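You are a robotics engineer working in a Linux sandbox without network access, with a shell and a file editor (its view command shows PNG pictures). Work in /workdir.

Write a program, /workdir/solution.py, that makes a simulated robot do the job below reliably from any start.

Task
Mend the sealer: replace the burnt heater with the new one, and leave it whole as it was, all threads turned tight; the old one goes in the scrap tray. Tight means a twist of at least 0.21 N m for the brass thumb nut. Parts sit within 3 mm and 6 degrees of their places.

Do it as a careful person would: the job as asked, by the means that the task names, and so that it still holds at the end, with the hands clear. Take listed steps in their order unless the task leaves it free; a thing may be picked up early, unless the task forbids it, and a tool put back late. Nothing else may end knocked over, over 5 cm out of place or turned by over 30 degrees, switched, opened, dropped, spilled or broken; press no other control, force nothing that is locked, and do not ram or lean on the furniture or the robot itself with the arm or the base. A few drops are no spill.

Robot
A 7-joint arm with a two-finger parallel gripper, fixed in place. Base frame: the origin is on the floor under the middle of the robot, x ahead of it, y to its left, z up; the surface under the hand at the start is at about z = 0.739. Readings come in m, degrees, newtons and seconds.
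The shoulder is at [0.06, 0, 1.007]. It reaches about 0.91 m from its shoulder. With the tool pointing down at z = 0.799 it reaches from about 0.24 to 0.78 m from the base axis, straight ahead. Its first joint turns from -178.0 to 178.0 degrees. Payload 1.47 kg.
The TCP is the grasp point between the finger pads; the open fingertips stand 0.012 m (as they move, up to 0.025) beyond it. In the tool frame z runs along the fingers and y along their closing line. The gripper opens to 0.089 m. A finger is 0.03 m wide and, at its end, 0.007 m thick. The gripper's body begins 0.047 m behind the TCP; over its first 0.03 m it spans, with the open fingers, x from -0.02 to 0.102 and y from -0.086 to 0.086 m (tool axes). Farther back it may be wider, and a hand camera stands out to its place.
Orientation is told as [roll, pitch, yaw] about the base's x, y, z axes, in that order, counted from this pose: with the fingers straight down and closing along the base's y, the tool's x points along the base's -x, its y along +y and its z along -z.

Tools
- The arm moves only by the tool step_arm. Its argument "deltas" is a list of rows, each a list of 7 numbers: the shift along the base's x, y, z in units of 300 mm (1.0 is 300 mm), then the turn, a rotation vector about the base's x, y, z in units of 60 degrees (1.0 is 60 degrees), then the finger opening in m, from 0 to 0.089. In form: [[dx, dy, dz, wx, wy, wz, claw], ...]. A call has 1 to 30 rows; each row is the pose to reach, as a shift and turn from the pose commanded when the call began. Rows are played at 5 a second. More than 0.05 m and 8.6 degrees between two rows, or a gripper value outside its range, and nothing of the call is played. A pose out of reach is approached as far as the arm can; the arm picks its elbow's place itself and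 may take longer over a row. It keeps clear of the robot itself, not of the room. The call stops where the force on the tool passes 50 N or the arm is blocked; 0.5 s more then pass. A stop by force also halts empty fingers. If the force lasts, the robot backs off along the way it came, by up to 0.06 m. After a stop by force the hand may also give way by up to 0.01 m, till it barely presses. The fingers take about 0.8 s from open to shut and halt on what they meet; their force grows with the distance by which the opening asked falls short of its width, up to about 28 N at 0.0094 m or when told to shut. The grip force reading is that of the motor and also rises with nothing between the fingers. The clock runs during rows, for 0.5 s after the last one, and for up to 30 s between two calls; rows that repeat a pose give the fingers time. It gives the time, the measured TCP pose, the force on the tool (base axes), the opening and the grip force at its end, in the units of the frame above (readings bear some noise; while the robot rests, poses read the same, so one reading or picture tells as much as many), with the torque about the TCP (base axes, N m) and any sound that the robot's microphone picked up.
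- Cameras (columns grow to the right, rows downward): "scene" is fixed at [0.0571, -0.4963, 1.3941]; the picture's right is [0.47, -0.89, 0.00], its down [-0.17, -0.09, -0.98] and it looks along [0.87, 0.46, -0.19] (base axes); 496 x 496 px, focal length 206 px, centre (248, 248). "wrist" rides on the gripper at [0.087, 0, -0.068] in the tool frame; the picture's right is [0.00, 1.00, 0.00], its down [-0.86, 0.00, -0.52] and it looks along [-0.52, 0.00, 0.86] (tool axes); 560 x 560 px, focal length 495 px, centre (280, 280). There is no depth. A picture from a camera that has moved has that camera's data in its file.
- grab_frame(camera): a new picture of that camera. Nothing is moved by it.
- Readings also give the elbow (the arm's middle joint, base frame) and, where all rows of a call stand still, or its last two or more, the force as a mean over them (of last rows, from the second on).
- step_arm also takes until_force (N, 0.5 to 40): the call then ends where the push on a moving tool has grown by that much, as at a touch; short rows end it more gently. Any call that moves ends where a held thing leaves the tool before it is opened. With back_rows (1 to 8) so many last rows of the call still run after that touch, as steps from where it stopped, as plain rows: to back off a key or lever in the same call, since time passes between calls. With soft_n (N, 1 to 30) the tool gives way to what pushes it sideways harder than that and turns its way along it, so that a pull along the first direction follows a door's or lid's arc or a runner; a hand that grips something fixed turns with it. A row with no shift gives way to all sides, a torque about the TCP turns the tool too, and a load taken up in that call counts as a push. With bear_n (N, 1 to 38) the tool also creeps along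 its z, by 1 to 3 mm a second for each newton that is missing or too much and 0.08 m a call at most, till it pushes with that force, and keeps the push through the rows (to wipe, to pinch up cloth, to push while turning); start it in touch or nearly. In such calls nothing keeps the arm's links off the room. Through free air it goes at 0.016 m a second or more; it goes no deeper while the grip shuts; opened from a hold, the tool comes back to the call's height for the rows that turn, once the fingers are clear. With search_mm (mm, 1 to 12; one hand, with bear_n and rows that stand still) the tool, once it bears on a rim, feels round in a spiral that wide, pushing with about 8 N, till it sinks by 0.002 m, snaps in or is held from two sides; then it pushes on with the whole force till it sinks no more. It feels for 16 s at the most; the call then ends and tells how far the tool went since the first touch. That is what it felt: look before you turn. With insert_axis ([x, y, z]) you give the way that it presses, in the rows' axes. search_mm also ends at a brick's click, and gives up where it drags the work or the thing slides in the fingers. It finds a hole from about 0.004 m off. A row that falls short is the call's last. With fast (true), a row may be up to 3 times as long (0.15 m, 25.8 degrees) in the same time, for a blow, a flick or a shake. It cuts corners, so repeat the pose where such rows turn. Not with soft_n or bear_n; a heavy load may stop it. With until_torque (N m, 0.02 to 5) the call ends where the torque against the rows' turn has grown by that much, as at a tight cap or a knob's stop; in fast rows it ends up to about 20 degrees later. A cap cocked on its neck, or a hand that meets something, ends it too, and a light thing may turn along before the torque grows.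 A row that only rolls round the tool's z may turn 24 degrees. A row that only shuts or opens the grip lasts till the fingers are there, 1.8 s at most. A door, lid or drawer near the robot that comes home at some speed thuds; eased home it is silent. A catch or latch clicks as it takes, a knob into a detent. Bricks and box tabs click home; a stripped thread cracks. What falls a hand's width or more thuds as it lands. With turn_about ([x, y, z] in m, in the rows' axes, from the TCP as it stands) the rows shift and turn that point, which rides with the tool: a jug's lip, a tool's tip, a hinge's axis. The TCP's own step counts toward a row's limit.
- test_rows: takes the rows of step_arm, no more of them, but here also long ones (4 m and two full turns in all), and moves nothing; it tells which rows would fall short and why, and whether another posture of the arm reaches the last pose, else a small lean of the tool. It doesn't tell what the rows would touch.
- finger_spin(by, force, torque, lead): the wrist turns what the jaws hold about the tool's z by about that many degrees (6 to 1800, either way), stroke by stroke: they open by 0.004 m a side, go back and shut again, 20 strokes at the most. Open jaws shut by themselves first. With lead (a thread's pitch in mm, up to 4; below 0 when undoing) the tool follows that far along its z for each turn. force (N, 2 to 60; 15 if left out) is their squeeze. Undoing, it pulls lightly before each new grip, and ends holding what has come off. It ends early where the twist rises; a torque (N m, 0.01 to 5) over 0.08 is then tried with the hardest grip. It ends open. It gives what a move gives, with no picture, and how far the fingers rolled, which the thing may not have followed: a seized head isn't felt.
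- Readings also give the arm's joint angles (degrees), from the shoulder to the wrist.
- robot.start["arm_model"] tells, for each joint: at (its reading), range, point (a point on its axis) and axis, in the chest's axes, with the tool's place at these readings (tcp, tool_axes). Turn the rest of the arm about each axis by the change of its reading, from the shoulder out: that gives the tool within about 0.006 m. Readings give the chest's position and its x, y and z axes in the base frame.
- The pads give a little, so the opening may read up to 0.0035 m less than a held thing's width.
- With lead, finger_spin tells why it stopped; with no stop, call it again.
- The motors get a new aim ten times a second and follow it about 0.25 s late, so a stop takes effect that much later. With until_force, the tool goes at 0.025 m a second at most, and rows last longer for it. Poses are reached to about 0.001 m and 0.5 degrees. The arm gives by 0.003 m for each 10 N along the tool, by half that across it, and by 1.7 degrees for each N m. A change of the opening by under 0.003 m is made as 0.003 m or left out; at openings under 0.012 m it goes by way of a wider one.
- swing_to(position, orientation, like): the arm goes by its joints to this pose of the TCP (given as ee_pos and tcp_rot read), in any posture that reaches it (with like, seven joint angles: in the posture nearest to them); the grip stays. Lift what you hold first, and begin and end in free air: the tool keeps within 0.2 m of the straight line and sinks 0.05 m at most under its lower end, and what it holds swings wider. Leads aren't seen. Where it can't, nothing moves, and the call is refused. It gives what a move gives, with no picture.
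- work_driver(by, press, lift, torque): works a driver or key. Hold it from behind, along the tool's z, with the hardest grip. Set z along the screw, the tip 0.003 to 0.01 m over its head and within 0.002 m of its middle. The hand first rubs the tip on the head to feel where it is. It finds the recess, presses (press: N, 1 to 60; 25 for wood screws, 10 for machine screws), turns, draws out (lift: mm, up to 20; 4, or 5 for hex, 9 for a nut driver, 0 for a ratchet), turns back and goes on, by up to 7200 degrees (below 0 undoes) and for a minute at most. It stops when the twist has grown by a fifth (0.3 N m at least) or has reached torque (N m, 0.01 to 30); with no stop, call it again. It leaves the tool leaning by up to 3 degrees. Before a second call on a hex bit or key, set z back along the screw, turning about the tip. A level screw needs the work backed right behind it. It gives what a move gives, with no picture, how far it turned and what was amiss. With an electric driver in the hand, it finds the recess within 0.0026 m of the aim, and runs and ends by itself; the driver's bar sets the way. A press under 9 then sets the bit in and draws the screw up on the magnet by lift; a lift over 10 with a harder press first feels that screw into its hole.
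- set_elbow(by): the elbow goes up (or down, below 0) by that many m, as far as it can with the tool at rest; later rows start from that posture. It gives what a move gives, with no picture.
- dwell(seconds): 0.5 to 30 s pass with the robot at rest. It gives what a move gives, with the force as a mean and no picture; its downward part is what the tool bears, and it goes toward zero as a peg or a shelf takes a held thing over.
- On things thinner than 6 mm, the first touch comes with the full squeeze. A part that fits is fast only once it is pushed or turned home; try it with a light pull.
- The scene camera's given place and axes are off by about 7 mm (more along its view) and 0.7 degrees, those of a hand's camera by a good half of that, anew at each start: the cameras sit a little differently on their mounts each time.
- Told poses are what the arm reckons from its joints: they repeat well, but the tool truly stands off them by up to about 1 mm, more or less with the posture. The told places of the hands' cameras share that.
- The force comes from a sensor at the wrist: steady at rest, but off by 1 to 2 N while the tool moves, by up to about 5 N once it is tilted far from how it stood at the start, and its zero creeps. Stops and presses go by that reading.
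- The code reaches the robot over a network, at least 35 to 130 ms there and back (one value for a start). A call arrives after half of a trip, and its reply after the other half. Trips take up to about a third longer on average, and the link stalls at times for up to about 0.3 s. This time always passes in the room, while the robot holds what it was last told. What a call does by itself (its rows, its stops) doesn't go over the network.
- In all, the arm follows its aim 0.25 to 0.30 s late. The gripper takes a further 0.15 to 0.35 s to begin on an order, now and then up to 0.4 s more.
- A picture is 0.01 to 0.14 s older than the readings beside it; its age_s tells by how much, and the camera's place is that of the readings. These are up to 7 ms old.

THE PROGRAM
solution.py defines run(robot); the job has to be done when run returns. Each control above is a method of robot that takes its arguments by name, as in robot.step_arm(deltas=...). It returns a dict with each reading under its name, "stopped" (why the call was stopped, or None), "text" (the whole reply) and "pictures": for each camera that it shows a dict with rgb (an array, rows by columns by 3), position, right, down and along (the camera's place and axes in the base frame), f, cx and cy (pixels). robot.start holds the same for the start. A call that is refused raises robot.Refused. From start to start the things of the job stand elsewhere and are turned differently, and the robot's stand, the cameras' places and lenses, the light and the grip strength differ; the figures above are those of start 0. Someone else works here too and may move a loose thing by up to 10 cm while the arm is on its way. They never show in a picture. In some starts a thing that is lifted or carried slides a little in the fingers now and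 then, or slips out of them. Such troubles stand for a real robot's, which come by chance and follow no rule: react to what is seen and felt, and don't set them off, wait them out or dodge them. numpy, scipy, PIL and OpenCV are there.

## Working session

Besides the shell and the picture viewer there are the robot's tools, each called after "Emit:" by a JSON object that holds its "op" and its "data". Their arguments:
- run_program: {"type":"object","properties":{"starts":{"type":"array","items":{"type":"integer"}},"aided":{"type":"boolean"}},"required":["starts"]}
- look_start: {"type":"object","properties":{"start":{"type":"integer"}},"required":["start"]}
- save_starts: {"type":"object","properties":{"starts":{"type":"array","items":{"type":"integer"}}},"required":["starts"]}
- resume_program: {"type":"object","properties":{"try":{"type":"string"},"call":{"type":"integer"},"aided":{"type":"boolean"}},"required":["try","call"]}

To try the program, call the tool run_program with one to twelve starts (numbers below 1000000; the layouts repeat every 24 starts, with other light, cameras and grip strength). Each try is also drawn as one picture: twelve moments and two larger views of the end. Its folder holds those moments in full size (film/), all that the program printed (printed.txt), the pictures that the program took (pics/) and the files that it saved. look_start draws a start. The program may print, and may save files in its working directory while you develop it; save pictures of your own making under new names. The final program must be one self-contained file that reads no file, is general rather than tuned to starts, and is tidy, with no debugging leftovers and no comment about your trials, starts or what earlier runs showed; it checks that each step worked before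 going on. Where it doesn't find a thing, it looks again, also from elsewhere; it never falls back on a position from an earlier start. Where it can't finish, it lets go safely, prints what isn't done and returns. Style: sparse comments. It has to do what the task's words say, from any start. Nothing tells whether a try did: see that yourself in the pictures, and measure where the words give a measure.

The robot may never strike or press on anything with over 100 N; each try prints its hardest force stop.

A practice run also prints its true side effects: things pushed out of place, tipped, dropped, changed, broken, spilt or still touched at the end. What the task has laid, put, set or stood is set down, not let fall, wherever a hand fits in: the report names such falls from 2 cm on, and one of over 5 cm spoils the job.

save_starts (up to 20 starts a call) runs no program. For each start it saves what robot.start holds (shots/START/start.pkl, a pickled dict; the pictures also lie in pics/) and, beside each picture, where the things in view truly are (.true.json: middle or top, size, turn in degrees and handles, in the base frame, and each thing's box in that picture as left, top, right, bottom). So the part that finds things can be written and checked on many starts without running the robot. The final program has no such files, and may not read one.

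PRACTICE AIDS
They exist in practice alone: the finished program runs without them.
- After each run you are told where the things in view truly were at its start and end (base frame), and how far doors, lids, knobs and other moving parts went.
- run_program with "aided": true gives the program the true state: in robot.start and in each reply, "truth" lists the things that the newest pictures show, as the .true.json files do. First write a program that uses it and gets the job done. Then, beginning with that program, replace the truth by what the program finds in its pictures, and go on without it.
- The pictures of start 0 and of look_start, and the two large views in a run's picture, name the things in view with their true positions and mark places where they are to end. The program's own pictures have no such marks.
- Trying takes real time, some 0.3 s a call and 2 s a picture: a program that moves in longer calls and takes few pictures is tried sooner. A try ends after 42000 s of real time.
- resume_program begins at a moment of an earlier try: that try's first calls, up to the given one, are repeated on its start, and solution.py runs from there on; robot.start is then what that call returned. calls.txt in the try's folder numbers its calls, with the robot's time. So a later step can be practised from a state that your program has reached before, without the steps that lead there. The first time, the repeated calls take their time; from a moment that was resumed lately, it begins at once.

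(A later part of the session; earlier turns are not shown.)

View /workdir/pics/m1.png

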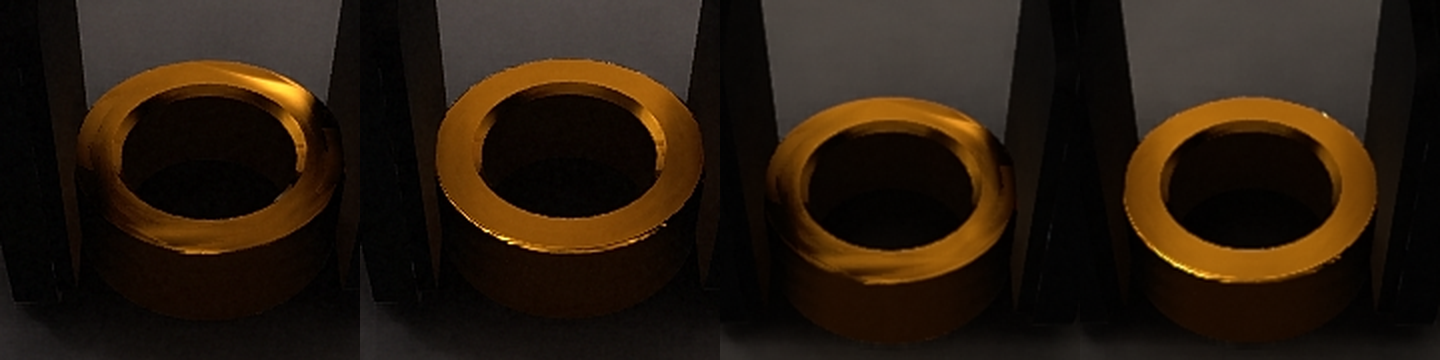

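```bash
cd /workdir && wc -l src/*.py && cat src/a_head.py src/b_view.py
```

```text
   80 src/a_head.py
  293 src/b_view.py
  126 src/c_arm.py
  105 src/d_parts.py
  202 src/e_place.py
  268 src/f_hand.py
  187 src/g_job.py
   73 src/z_dev.py
 1334 total
"""Replace the burnt heater of the fin wheel sealer."""
from collections import namedtuple
from itertools import combinations

import cv2
import numpy as np
from scipy import ndimage
from scipy.optimize import least_squares
from scipy.spatial import cKDTree
from scipy.spatial.transform import Rotation

UP = np.array([0.0, 0.0, 1.0])
DOWN = np.diag([-1.0, 1.0, -1.0])
OPEN = 0.089
BENCH_GUESS = 0.74

# The sealer, in metres from its middle and above the bench.
STUD_U, SHAFT_U = 0.1, 0.0345
BASE_TOP, BRIDGE_TOP, NUT_TOP, STUD_TOP = 0.04, 0.122, 0.137, 0.139
NUT_RIM, BEARING_RIM = 0.0137, 0.007


class Failure(Exception):
    """A step that could not be done."""


def turn(vector):
    return Rotation.from_rotvec(vector, degrees=True).as_matrix()


def turn_between(start, end):
    return Rotation.from_matrix(end @ start.T).as_rotvec(degrees=True)


def heading(yaw):
    return turn(UP * yaw)[:, 0]


def yaw_of(vector):
    return float(np.degrees(np.arctan2(vector[1], vector[0])))


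def wrap(angle, period=360.0):
    return (angle + period / 2) % period - period / 2


def hand_axes(yaw, lean=0.0):
    """Tool axes with the camera facing yaw; lean swings the fingertips to the camera's side."""
    return turn(UP * yaw) @ turn([0.0, lean, 0.0]) @ DOWN


def tip_length(gap):
    """How far the fingertips stand beyond the TCP; they move on an arc."""
    return np.sqrt(0.055 ** 2 - (gap / 2 - 0.009) ** 2) - 0.03


def circle(radius, count=72):
    """Points and outward normals of a circle in the x-y plane."""
    angles = np.linspace(0, 2 * np.pi, count, endpoint=False)
    normals = np.stack([np.cos(angles), np.sin(angles), 0 * angles], -1)
    return radius * normals, normals


def polygon(corners, spacing):
    """Points and outward normals along a counter-clockwise polygon in the x-y plane."""
    points, normals = [], []
    for a, b in zip(corners, np.roll(corners, -1, 0)):
        length = np.linalg.norm(b - a)
        for t in np.linspace(0, 1, int(length / spacing) + 3)[1:-1]:
            points.append([*(a + t * (b - a)), 0.0])
            normals.append([(b - a)[1] / length, (a - b)[0] / length, 0.0])
    return np.array(points), np.array(normals)


def rectangle(length, width, spacing):
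    return polygon(np.array([[1, 1], [-1, 1], [-1, -1], [1, -1]]) * [length / 2, width / 2], spacing)


def lattice(*axes):
    return np.stack(np.meshgrid(*axes, indexing="ij"), -1).reshape(-1, len(axes))


def white_balanced(rgb):
    """Take out the colour cast, judged by the nearly grey mid tones."""
    small = cv2.resize(rgb, (70, 70), interpolation=cv2.INTER_AREA).reshape(-1, 3)
    greys = small[(small.min(1) > 0.7 * small.max(1)) & (small.min(1) > 35) & (small.max(1) < 160)]
    if len(greys) < 100:
        return rgb
    return rgb / np.median(greys / greys.mean(1, keepdims=True), axis=0)


class View:
    """A wrist picture with the hand's pose; `mount` is the shared correction of the camera's seat."""

    CLEAR, FINGER = 1, 2

    def __init__(self, picture, tcp, axes, gap, mount):
        self.rgb = white_balanced(cv2.GaussianBlur(np.asarray(picture["rgb"], np.float32), (0, 0), 0.6))
        self.focal = picture["f"]
        self.middle = np.array([picture["cx"], picture["cy"]]) - 0.5
        self.told_eye = np.array(picture["position"], float)
        self.told_axes = np.array([picture["right"], picture["down"], picture["along"]], float).T
        self.tcp, self.tool, self.gap, self.mount = tcp, axes, gap, mount
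        self.cover = np.full(self.rgb.shape[:2], self.CLEAR, np.uint8)
        tip = tip_length(gap)
        for side in (-1, 1):
            inner = gap / 2 - 0.001
            pad = lattice([-0.017, 0.017], [inner, inner + 0.013], [tip - 0.04, tip + 0.002])
            link = lattice([-0.019, 0.019], [inner, inner + 0.04], [-0.04, tip - 0.035])
            for box in (pad, link):
                pixels = self.project(tcp + box * [1, side, 1] @ axes.T)
                cv2.fillConvexPoly(self.cover, cv2.convexHull(pixels.astype(np.int32)), self.FINGER)

    @property
    def eye(self):
        return self.told_eye + self.told_axes @ self.mount[:3]

    @property
    def axes(self):
        return self.told_axes @ turn(self.mount[3:])

    def project(self, points):
        local = (points - self.eye) @ self.axes
        return self.middle + self.focal * local[..., :2] / np.maximum(local[..., 2:], 0.005)

    def ground(self, pixels, height):
        """Where the rays through these pixels meet a level plane."""
        flat = (pixels - self.middle) / self.focal
        rays = np.concatenate([flat, np.ones_like(flat[..., :1])], -1) @ self.axes.T
        return self.eye + rays * (height - self.eye[2]) / rays[..., 2:]

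    def sample(self, points):
        """Colours at these points, and which of them are in sight."""
        pixels = self.project(points).astype(np.float32)
        grid = pixels if pixels.ndim == 3 else pixels[None]
        colours = cv2.remap(self.rgb, grid, None, cv2.INTER_CUBIC, borderMode=cv2.BORDER_REPLICATE)
        cover = cv2.remap(self.cover, grid, None, cv2.INTER_NEAREST).reshape(points.shape[:-1])
        between = np.abs((points - self.tcp) @ self.tool[:, 1]) < self.gap / 2 + 0.002
        return colours.reshape(points.shape), (cover == self.CLEAR) | (cover == self.FINGER) & between


def level_grid(centre, half, cell):
    steps = np.arange(-half, half + cell / 2, cell)
    return centre + lattice(steps, steps, [0.0]).reshape(len(steps), len(steps), 3)


def is_yellow(rgb):
    r, g, b = np.moveaxis(rgb, -1, 0)
    return (r > 30) & (g > 0.42 * r) & (g < 1.05 * r) & (b < 0.62 * g) & (b < 0.5 * r)


def is_brass(rgb):
    r, g, b = np.moveaxis(rgb, -1, 0)
    return is_yellow(rgb) | (np.minimum(r, g) > 200) & (b < 0.88 * g)


def is_red(rgb):
    r, g, b = np.moveaxis(rgb, -1, 0)
    return (r > 60) & (g < 0.42 * r) & (b < 0.45 * r) & (g - b < 0.17 * r)


def is_blue(rgb):
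    r, g, b = np.moveaxis(rgb, -1, 0)
    return (b > 35) & (b > 1.25 * r) & (g > 1.1 * r)


def is_dark(rgb):
    return rgb.max(-1) < 75


def is_grey(rgb):
    return rgb.min(-1) > 0.6 * rgb.max(-1)


def shifted_sum(maps, layers, offsets):
    """Sum of maps[layer], each read at its offset."""
    pad = int(np.abs(offsets).max()) + 1
    padded = np.pad(maps, ((0, 0), (pad, pad), (pad, pad)))
    rows, cols = maps.shape[1:]
    total = np.zeros((rows, cols), np.float32)
    for layer, (i, j) in zip(layers, np.rint(offsets).astype(int) + pad):
        total += padded[layer, i:i + rows, j:j + cols]
    return total


def match_outline(view, outline, face, colour, centre, half, cell, yaws=(0.0,), count=3):
    """Best (score, place, yaw) of a level outline near centre whose face points have that colour."""
    points, normals = outline
    grid = level_grid(centre, half + np.linalg.norm(points, axis=1).max(), cell)
    rgb, seen = view.sample(grid)
    tone = np.log(cv2.GaussianBlur(rgb, (0, 0), 0.7).clip(0) + 25)
    down, across = np.gradient(tone, axis=(0, 1))
    inside = ndimage.binary_erosion(seen, iterations=2)
    edges = []
    for angle in np.arange(16) * np.pi / 16:
        along = np.linalg.norm(down * np.cos(angle) + across * np.sin(angle), axis=-1)
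        aside = np.linalg.norm(across * np.cos(angle) - down * np.sin(angle), axis=-1)
        strength = (along - 2 * aside).clip(0)
        edges.append(np.where(inside, strength / (strength + 0.04), 0.25))
    edges = np.array(edges, np.float32)
    tinted = np.where(seen, colour(rgb), 0.5).astype(np.float32)[None]
    best, best_yaw = np.zeros(seen.shape), np.zeros(seen.shape)
    for yaw in yaws:
        spin = turn(UP * yaw).T
        facing = normals @ spin
        layers = np.rint(np.arctan2(facing[:, 1], facing[:, 0]) * 16 / np.pi).astype(int) % 16
        score = shifted_sum(edges, layers, (points @ spin)[:, :2] / cell) / len(points)
        score *= shifted_sum(tinted, [0] * len(face), (face @ spin)[:, :2] / cell) / len(face)
        best_yaw[score > best] = yaw
        best = np.maximum(best, score)
    best[np.abs(grid - centre).max(-1) > half] = 0.0
    peaks = np.argwhere((best == ndimage.maximum_filter(best, int(0.02 / cell))) & (best > 0.2))
    peaks = sorted(map(tuple, peaks), key=lambda at: -best[at])[:count]
    return [(best[at], grid[at], best_yaw[at]) for at in peaks]


def trace_edges(view, points, normals, span):
    """For each point the offset along its normal to the clearest edge, and that edge's strength."""
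    steps = np.linspace(-span, span, 41)
    rgb, seen = view.sample(points[:, None] + normals[:, None] * steps[:, None])
    slope = ndimage.gaussian_filter1d(np.sqrt(rgb.clip(0) + 10), 1.5, axis=1, order=1, mode="nearest")
    pixel = np.linalg.norm(points - view.eye, axis=1) / view.focal
    slope = np.linalg.norm(slope, axis=-1) * pixel[:, None] / (steps[1] - steps[0])
    best = np.argmax(slope * (1 - 0.5 * (steps / span) ** 2), axis=1)
    rows = np.arange(len(points))
    for _ in range(4):
        best = best.clip(1, len(steps) - 2)
        best += np.argmax(slope[rows[:, None], best[:, None] + [-1, 0, 1]], axis=1) - 1
    peaked = (best > 0) & (best < len(steps) - 1)
    return steps[best], slope[rows, best] * peaked, seen.all(axis=1)


def fit_outline(view, outline, place, yaw=0.0, turns=False, span=0.002):
    """Settle a level outline on the picture's edges: place, yaw and the share of it that fits."""
    pixel = np.linalg.norm(place - view.eye) / view.focal
    growth, share = 0.0, 0.0
    for reach in (max(span, 3 * pixel), max(span / 2, 2.5 * pixel), 2.5 * pixel):
        points, normals = (part @ turn(UP * yaw).T for part in outline)
        offsets, strength, seen = trace_edges(view, place + points + growth * normals, normals, reach)
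        used = seen & (strength > 0.12)
        if used.sum() < 0.25 * len(points):
            return place, yaw, 0.0
        terms = np.column_stack([normals[:, :2], np.ones(len(points)), np.cross(points, normals)[:, 2] * turns])
        weights = used.astype(float)
        for _ in range(8):
            step = np.linalg.lstsq(terms * weights[:, None], offsets * weights, rcond=None)[0]
            errors = (offsets - terms @ step) / pixel
            weights = used / np.sqrt(1 + (errors / 0.5) ** 2)
        place = place + [step[0], step[1], 0.0]
        growth += step[2]
        yaw += np.degrees(step[3])
        share = (used & (np.abs(errors) < 1.2)).sum() / max(seen.sum(), 0.6 * len(points))
    return place, yaw, share


class Sealer:
    """The sealer's frame: origin on the bench, yaw facing away from the robot, u to the left."""

    def __init__(self, origin, yaw):
        self.origin, self.yaw = np.array(origin, float), yaw

    def at(self, u=0.0, back=0.0, height=0.0):
        return self.origin + heading(self.yaw + 90) * u + heading(self.yaw) * back + UP * height

    def points(self, local):
        return self.origin + local @ np.array([heading(self.yaw + 90), heading(self.yaw), UP])


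def spot_sealer(views, bench):
    """Two brass nuts the right way apart over a blue base, or None."""
    nuts = []
    for view in views:
        centre = view.ground(view.middle, bench + NUT_TOP)
        nuts += match_outline(view, circle(NUT_RIM, 32), circle(0.009, 12)[0], is_brass, centre, 0.33, 0.0015)
    base = lattice([-0.1, -0.09, -0.08, 0.08, 0.09, 0.1], [-0.028, -0.02, 0.02, 0.028], [BASE_TOP])
    best, best_score = None, 0.0
    for (first, a, _), (second, b, _) in combinations(nuts, 2):
        misfit = abs(np.linalg.norm(a - b) - 2 * STUD_U)
        if misfit > 0.016 or min(first, second) < 0.5:
            continue
        origin = (a + b) / 2 - UP * NUT_TOP
        sealer = Sealer(origin, yaw_of(origin) + wrap(yaw_of(a - b) + 90 - yaw_of(origin), 180))
        samples = [view.sample(sealer.points(base)) for view in views]
        blue = np.any([is_blue(rgb) & seen for rgb, seen in samples], axis=0).mean()
        if blue > 0.3 and first + second + blue - 10 * misfit > best_score:
            best, best_score = sealer, first + second + blue - 10 * misfit
    return best


class BenchMap:
    """Which cells of the bench around the sealer look bare, and where the leaflet stands."""

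    CELL, HALF = 0.004, 0.6

    def __init__(self, views, sealer):
        self.grid = level_grid(sealer.origin, self.HALF, self.CELL)
        self.bare = np.zeros(self.grid.shape[:2], bool)
        self.white = self.bare.copy()
        near = np.linalg.norm(self.grid - sealer.origin, axis=-1) < 0.25
        samples = [view.sample(self.grid) for view in views]
        level = np.median(np.concatenate([rgb[seen & near].mean(-1) for rgb, seen in samples]))
        for rgb, seen in samples:
            tone = cv2.blur(rgb, (3, 3))
            light = tone.mean(-1)
            even = ndimage.morphological_gradient(light, 3) < 0.25 * level
            neutral = tone.min(-1) > 0.8 * tone.max(-1)
            self.bare |= ndimage.binary_opening(seen & even & neutral & (light > 0.45 * level) & (light < 1.6 * level),
                                                iterations=4)
            self.white |= seen & is_grey(rgb) & (rgb.mean(-1) > 1.6 * level)
        labels = ndimage.label(self.bare)[0]
        self.bare = labels == np.bincount(labels[near & self.bare], minlength=2).argmax()
        hull = cv2.convexHull(np.argwhere(self.bare)[:, ::-1].astype(np.int32))
        top = cv2.fillConvexPoly(np.zeros(self.bare.shape, np.uint8), hull, 1)
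        self.edge_distance = ndimage.distance_transform_edt(np.pad(top, 1))[1:-1, 1:-1] * self.CELL

    def margin(self, points):
        """How far these points lie inside the part of the bench that was seen."""
        cells = np.rint((points - self.grid[0, 0])[..., :2] / self.CELL).astype(int).clip(0, len(self.grid) - 1)
        return self.edge_distance[cells[..., 0], cells[..., 1]]

    def leaflet(self, facing):
        """Points on the leaflet's two sheets, found by its white front edge with bare bench around."""
        sheet = lattice([0.006, 0.012], np.linspace(-0.2, 0.2, 21), [0.0])
        front = lattice([-0.02], np.linspace(-0.2, 0.2, 21), [0.0])
        ends = lattice([0.0, 0.01], [-0.26, -0.24, 0.24, 0.26], [0.0])
        maps = np.array([self.white, self.bare], np.float32)
        best = (0.0, None, None)
        for yaw in facing + np.arange(-40, 41, 2.0):
            white, before, beside = (shifted_sum(maps, [layer] * len(points), (points @ turn(UP * yaw).T)[:, :2] / self.CELL)
                                     / len(points) for layer, points in ((0, sheet), (1, front), (1, ends)))
            score = white * (0.3 + before) * (0.3 + beside) * (self.edge_distance > 0.0)
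            if score.max() > best[0]:
                best = (score.max(), self.grid[np.unravel_index(score.argmax(), score.shape)], yaw)
        score, foot, yaw = best
        if score < 0.3:
            return np.zeros((0, 3))
        slope, along = lattice(np.linspace(-1, 1, 29), np.linspace(-0.22, 0.22, 23)).T
        return foot + np.column_stack([0.096 * (1 + slope), along, 0.265 * (1 - np.abs(slope))]) @ turn(UP * yaw).T


def calibrate(views, sealer, mount, height_known):
    """Fit the camera's seat and the sealer's pose to the nuts and bearings; gives the error in pixels."""
    marks = [(u, NUT_TOP, NUT_RIM) for u in (-STUD_U, STUD_U)]
    bearings = [(u, BRIDGE_TOP, BEARING_RIM) for u in (-SHAFT_U, SHAFT_U)]
    bench = sealer.origin[2]
    error = np.inf
    for rough in (True, False):
        sightings = []
        for view in views:
            for u, height, radius in marks if rough else marks + bearings:
                place = sealer.at(u, 0, height)
                if rough:
                    found = match_outline(view, circle(radius, 32), circle(0.009, 12)[0], is_brass, place, 0.025, 0.001)
                    if not found or found[0][0] < 0.4:
                        continue
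                    place = found[0][1]
                place, _, share = fit_outline(view, circle(radius), place, span=0.002 if rough else 0.0008)
                if share > 0.6 and view.sample(place + circle(radius)[0])[1].mean() > 0.85:
                    sightings.append((view, u, height, view.project(place), 1.0 if height == NUT_TOP else 0.4))
        if len(sightings) < max(3, len(views)):
            return np.inf

        def misfit(state):
            mount[:], sealer.origin[:], sealer.yaw = state[:6], state[6:9], state[9]
            seen = [(view.project(sealer.at(u, 0, height)) - pixel) * weight
                    for view, u, height, pixel, weight in sightings]
            beliefs = [state[:3] / 0.006, state[3:6] / 0.6, [(state[8] - bench) / (0.0001 if height_known else 0.015)]]
            return np.concatenate(seen + beliefs)

        fit = least_squares(misfit, [*mount, *sealer.origin, sealer.yaw], loss="soft_l1",
                            x_scale=[0.001] * 3 + [0.3] * 3 + [0.001] * 3 + [0.3])
        error = np.sqrt(np.mean(misfit(fit.x)[:2 * len(sightings)] ** 2))
    return error
```

```bash
cd /workdir && cat src/c_arm.py src/d_parts.py
```

```text
SHOULDER = np.array([0.06, 0.0, 1.007])
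ARM_SPAN, HAND_LENGTH, WRIST_OFFSET = 0.649, 0.2467, 0.076


def azimuth(point):
    return yaw_of(point - SHOULDER)


def spare_reach(tcp, axes):
    to_shoulder = SHOULDER - (tcp - HAND_LENGTH * axes[:, 2])
    along = to_shoulder @ axes[:, 2]
    return ARM_SPAN - np.hypot(along, np.linalg.norm(to_shoulder - along * axes[:, 2]) - WRIST_OFFSET)


def hand_yaw(axes):
    return yaw_of(axes[:, 1]) - 90


def wrist_roll(tcp, axes):
    """About what the last joint reads with the elbow up."""
    return wrap(azimuth(tcp) - hand_yaw(axes) + 180)


def leaned_into_reach(tcp, axes):
    for lean in range(0, 60, 2):
        leaned = turn(heading(azimuth(tcp) - 90) * lean) @ axes
        if spare_reach(tcp, leaned) > 0.012:
            break
    return tcp, leaned


def drawn_into_reach(tcp, axes):
    inward = -heading(azimuth(tcp))
    for distance in np.arange(0, 0.3, 0.003):
        if spare_reach(tcp + inward * distance, axes) > 0.004:
            break
    return tcp + inward * distance, axes


def hand_clearance(tcp, axes, gap, obstacles):
    """Least distance from the fingers, and from the rest of the hand, to the obstacle points."""
    local = (obstacles - tcp) @ axes
    local[:, 1] = np.abs(local[:, 1])
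    tip, inner = tip_length(gap), gap / 2
    boxes = np.array([[[-0.015, inner, tip - 0.035], [0.015, inner + 0.011, tip]],
                      [[-0.02, inner, -0.06], [0.02, max(0.06, inner + 0.042), tip - 0.035]],
                      [[-0.04, 0.0, -0.3], [0.04, 0.06, -0.077]],
                      [[-0.02, 0.0, -0.14], [0.11, 0.045, -0.047]]])
    outside = np.maximum(boxes[:, None, 0] - local, local - boxes[:, None, 1])
    distances = (np.linalg.norm(outside.clip(0), axis=-1) + outside.max(-1).clip(None, 0)).min(1)
    return distances[0], distances[1:].min()


def path_between(start, end, step=0.04, angle=8.0):
    """Poses along a straight line that turn the way round which the last joint allows."""
    (a, a_axes), (b, b_axes) = start, end
    spin = azimuth(b) - azimuth(a) - wrist_roll(b, b_axes) + wrist_roll(a, a_axes)
    tilt = turn_between(a_axes, turn(-UP * spin) @ b_axes)
    count = int(max(np.linalg.norm(b - a) / step, np.linalg.norm(tilt + UP * spin) / angle)) + 1
    return [(a + (b - a) * t, turn(UP * spin * t) @ turn(tilt * t) @ a_axes)
            for t in np.arange(1, count + 1) / count]


class Arm:
    """Absolute moves on top of the robot's relative ones."""

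    def __init__(self, robot):
        self.robot = robot
        self.mount = np.zeros(6)
        self.claw = OPEN
        self.read(robot.start)
        self.aim, self.aim_axes = self.tcp, self.axes

    def read(self, reply):
        self.tcp = np.array(reply["ee_pos"], float)
        self.axes = Rotation.from_euler("xyz", reply["tcp_rot"], degrees=True).as_matrix() @ DOWN
        self.force = np.array(reply.get("mean force", reply["wrist_force"]), float)
        self.torque = np.array(reply["torque"], float)
        self.gap = reply["finger_gap"]
        self.joints = reply["joint angles"]

    def follow(self, poses, rest=0, **options):
        """Play these poses; gives the reason if the robot stopped on the way."""
        poses = list(poses) + [poses[-1]] * rest
        while poses:
            rows = []
            for tcp, axes in poses[:30]:
                spin = turn_between(self.aim_axes, axes)
                if np.linalg.norm(spin) > 150:
                    break
                rows.append([*map(float, (tcp - self.aim) / 0.3), *map(float, spin / 60), self.claw])
            reply = self.robot.step_arm(deltas=rows, **options)
            self.read(reply)
            self.aim, self.aim_axes = poses[len(rows) - 1]
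            poses = poses[len(rows):]
            if reply["stopped"] or np.linalg.norm(self.aim - self.tcp) > 0.012:
                self.aim, self.aim_axes = self.tcp, self.axes
                return reply["stopped"] or "the arm fell short"
        return None

    def move(self, tcp=None, axes=None, step=0.04, angle=8.0, rest=0, **options):
        end = (self.aim if tcp is None else tcp, self.aim_axes if axes is None else axes)
        return self.follow(path_between((self.aim, self.aim_axes), end, step, angle), rest, **options)

    def travel(self, tcp=None, axes=None, **options):
        stopped = self.move(tcp, axes, **options)
        if stopped:
            raise Failure(f"a move was stopped ({stopped})")

    def jaws(self, opening):
        self.claw = float(min(opening, OPEN))
        self.follow([(self.aim, self.aim_axes)])

    def swing(self, tcp, axes):
        """Go by the joints, into the posture with the elbow up."""
        angles = Rotation.from_matrix(axes @ DOWN).as_euler("xyz", degrees=True)
        like = [azimuth(tcp), 10.0, 0.0, 75.0, 0.0, 75.0, wrist_roll(tcp, axes)]
        reply = self.robot.swing_to(position=tcp.tolist(), orientation=angles.tolist(), like=like)
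        self.read(reply)
        self.aim, self.aim_axes = self.tcp, self.axes

    def look(self):
        reply = self.robot.grab_frame(camera="wrist")
        return View(reply["pictures"]["wrist"], self.tcp, self.axes, self.gap, self.mount)


def joined(*outlines):
    return tuple(np.concatenate(part) for part in zip(*outlines))


def hole(outline, x=0.0):
    return outline[0] + [x, 0.0, 0.0], -outline[1]


# size: length, breadth, height; width: across the grip; depth: of the fingertips below the top;
# outline, face, colour: how the top looks; period: the turn after which it is the same again, 0 if round.
Kind = namedtuple("Kind", "size width depth outline face colour period")
NUT = Kind((0.03, 0.03, 0.015), 0.0295, 0.0125, joined(circle(NUT_RIM, 60), hole(circle(0.004, 16))),
           circle(0.009, 12)[0], is_brass, 0)
COLLAR = Kind((0.032, 0.032, 0.012), 0.032, 0.01, joined(circle(0.0157, 60), hole(circle(0.0115, 40))),
              circle(0.0137, 16)[0], is_brass, 0)
WHEEL = Kind((0.068, 0.068, 0.027), 0.036, 0.0125,
             joined(circle(0.0177, 60), hole(polygon(circle(0.0112, 6)[0][:, :2], 0.0016))),
             circle(0.0145, 16)[0], is_grey, 60)
HEATER = Kind((0.055, 0.055, 0.022), 0.055, 0.015, joined(circle(0.027, 72), hole(circle(0.011, 36))),
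              circle(0.019, 16)[0], is_red, 0)
BURNT = HEATER._replace(colour=is_dark)
BRIDGE = Kind((0.228, 0.028, 0.01), 0.028, 0.0085,
              joined(rectangle(0.228, 0.028, 0.006), *(hole(circle(BEARING_RIM, 24), u) for u in (-SHAFT_U, SHAFT_U)),
                     *(hole(circle(0.005, 16), u) for u in (-STUD_U, STUD_U))),
              lattice([-0.08, -0.06, 0.0, 0.06, 0.08], [-0.007, 0.007], [0.0]), is_grey, 180)
TRAY = Kind((0.12, 0.1, 0.03), 0.0, 0.0, rectangle(0.12, 0.1, 0.006),
            lattice([-0.045, 0.0, 0.045], [-0.035, 0.0, 0.035], [0.0]), is_yellow, 180)
TRAY_FLOOR = 0.004

Sighting = namedtuple("Sighting", "score place yaw")


class Part:
    """A loose thing: `place` is the middle of its top, `seat` where that is in the sealer."""

    def __init__(self, name, kind, seat=None, seat_yaw=0.0, pin_top=None, fitted=True):
        self.name, self.kind = name, kind
        self.seat, self.seat_yaw, self.pin_top = seat, seat_yaw, pin_top
        self.place, self.yaw = (seat if fitted else None), seat_yaw
        self.fitted, self.lost = fitted, not fitted
        self.false_leads = []

    @property
    def seated(self):
        return self.fitted and abs(self.place[2] - self.seat[2]) < 0.0025


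class Hold:
    """How a part sits in the fingers."""

    def __init__(self, part, tcp, axes):
        self.part = part
        self.offset = (part.place - tcp) @ axes * [1, 0, 1]
        self.lean = np.degrees(np.arccos(min(1.0, -axes[2, 2])))
        yaw = part.yaw
        if part.kind is not WHEEL:
            yaw += wrap(hand_yaw(axes) - yaw, part.kind.period or 360)
        self.axes = axes.T @ turn(UP * yaw)

    def pose(self, place, yaw):
        """The hand's pose that puts the part level at this place."""
        axes = turn(UP * yaw) @ self.axes.T
        return place - axes @ self.offset, axes


def body_points(kind, place, yaw):
    length, breadth, height = kind.size
    if kind is TRAY:
        rim = np.concatenate([rectangle(length, breadth, 0.008)[0], rectangle(0.108, 0.088, 0.004)[0]])
    else:
        rim = circle(length / 2, 24)[0] if length == breadth else rectangle(length, breadth, 0.008)[0]
    rim = place + rim @ turn(UP * yaw).T
    return np.concatenate([rim, rim - UP * height / 2])


def sealer_points(sealer):
    local = [rectangle(0.285, 0.108, 0.008)[0] + UP * 0.008]
    local += [rectangle(0.24, 0.08, 0.008)[0] + UP * height for height in (0.024, BASE_TOP)]
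    local.append(rectangle(0.228, 0.028, 0.008)[0] + UP * BRIDGE_TOP)
    for side in (-1, 1):
        local += [circle(0.034, 24)[0] + [side * SHAFT_U, 0, height] for height in (0.06, 0.085)]
        local += [circle(0.015, 10)[0] + [side * STUD_U, 0, height] for height in np.linspace(0.06, STUD_TOP, 6)]
    return sealer.points(np.concatenate(local))


def find_part(view, kind, centre, half):
    """Sightings of a level part whose top is as high as centre, the best first."""
    cell = np.clip(np.linalg.norm(centre - view.eye) / view.focal * 1.3, half / 200, None)
    yaws = np.arange(0, kind.period, np.clip(np.degrees(2.5 * cell / kind.size[0]), 1.5, 4)) if kind.period else (0.0,)
    sightings = []
    for score, place, yaw in match_outline(view, kind.outline, kind.face, kind.colour, centre, half,
                                           max(cell, kind.size[0] / 150), yaws):
        place, yaw, _ = fit_outline(view, kind.outline, place, yaw, bool(kind.period), 0.001 + kind.size[0] / 150)
        sightings.append(Sighting(score, place, yaw))
    return sightings


def grasp_pose(kind, place, yaw, lean):
    """The hand's pose with the fingers' lowest corner at the part's gripping depth."""
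    axes = hand_axes(yaw, lean)
    depth = min(kind.depth + 0.00025 * lean, kind.size[2] - 0.0015, max(kind.depth, kind.size[2] - 0.0025))
    corner = place - UP * depth + heading(yaw) * 0.015 * np.cos(np.radians(lean)) * (1 - lean / 70)
    return corner - axes @ [-0.015, 0.0, tip_length(kind.width)], axes
```

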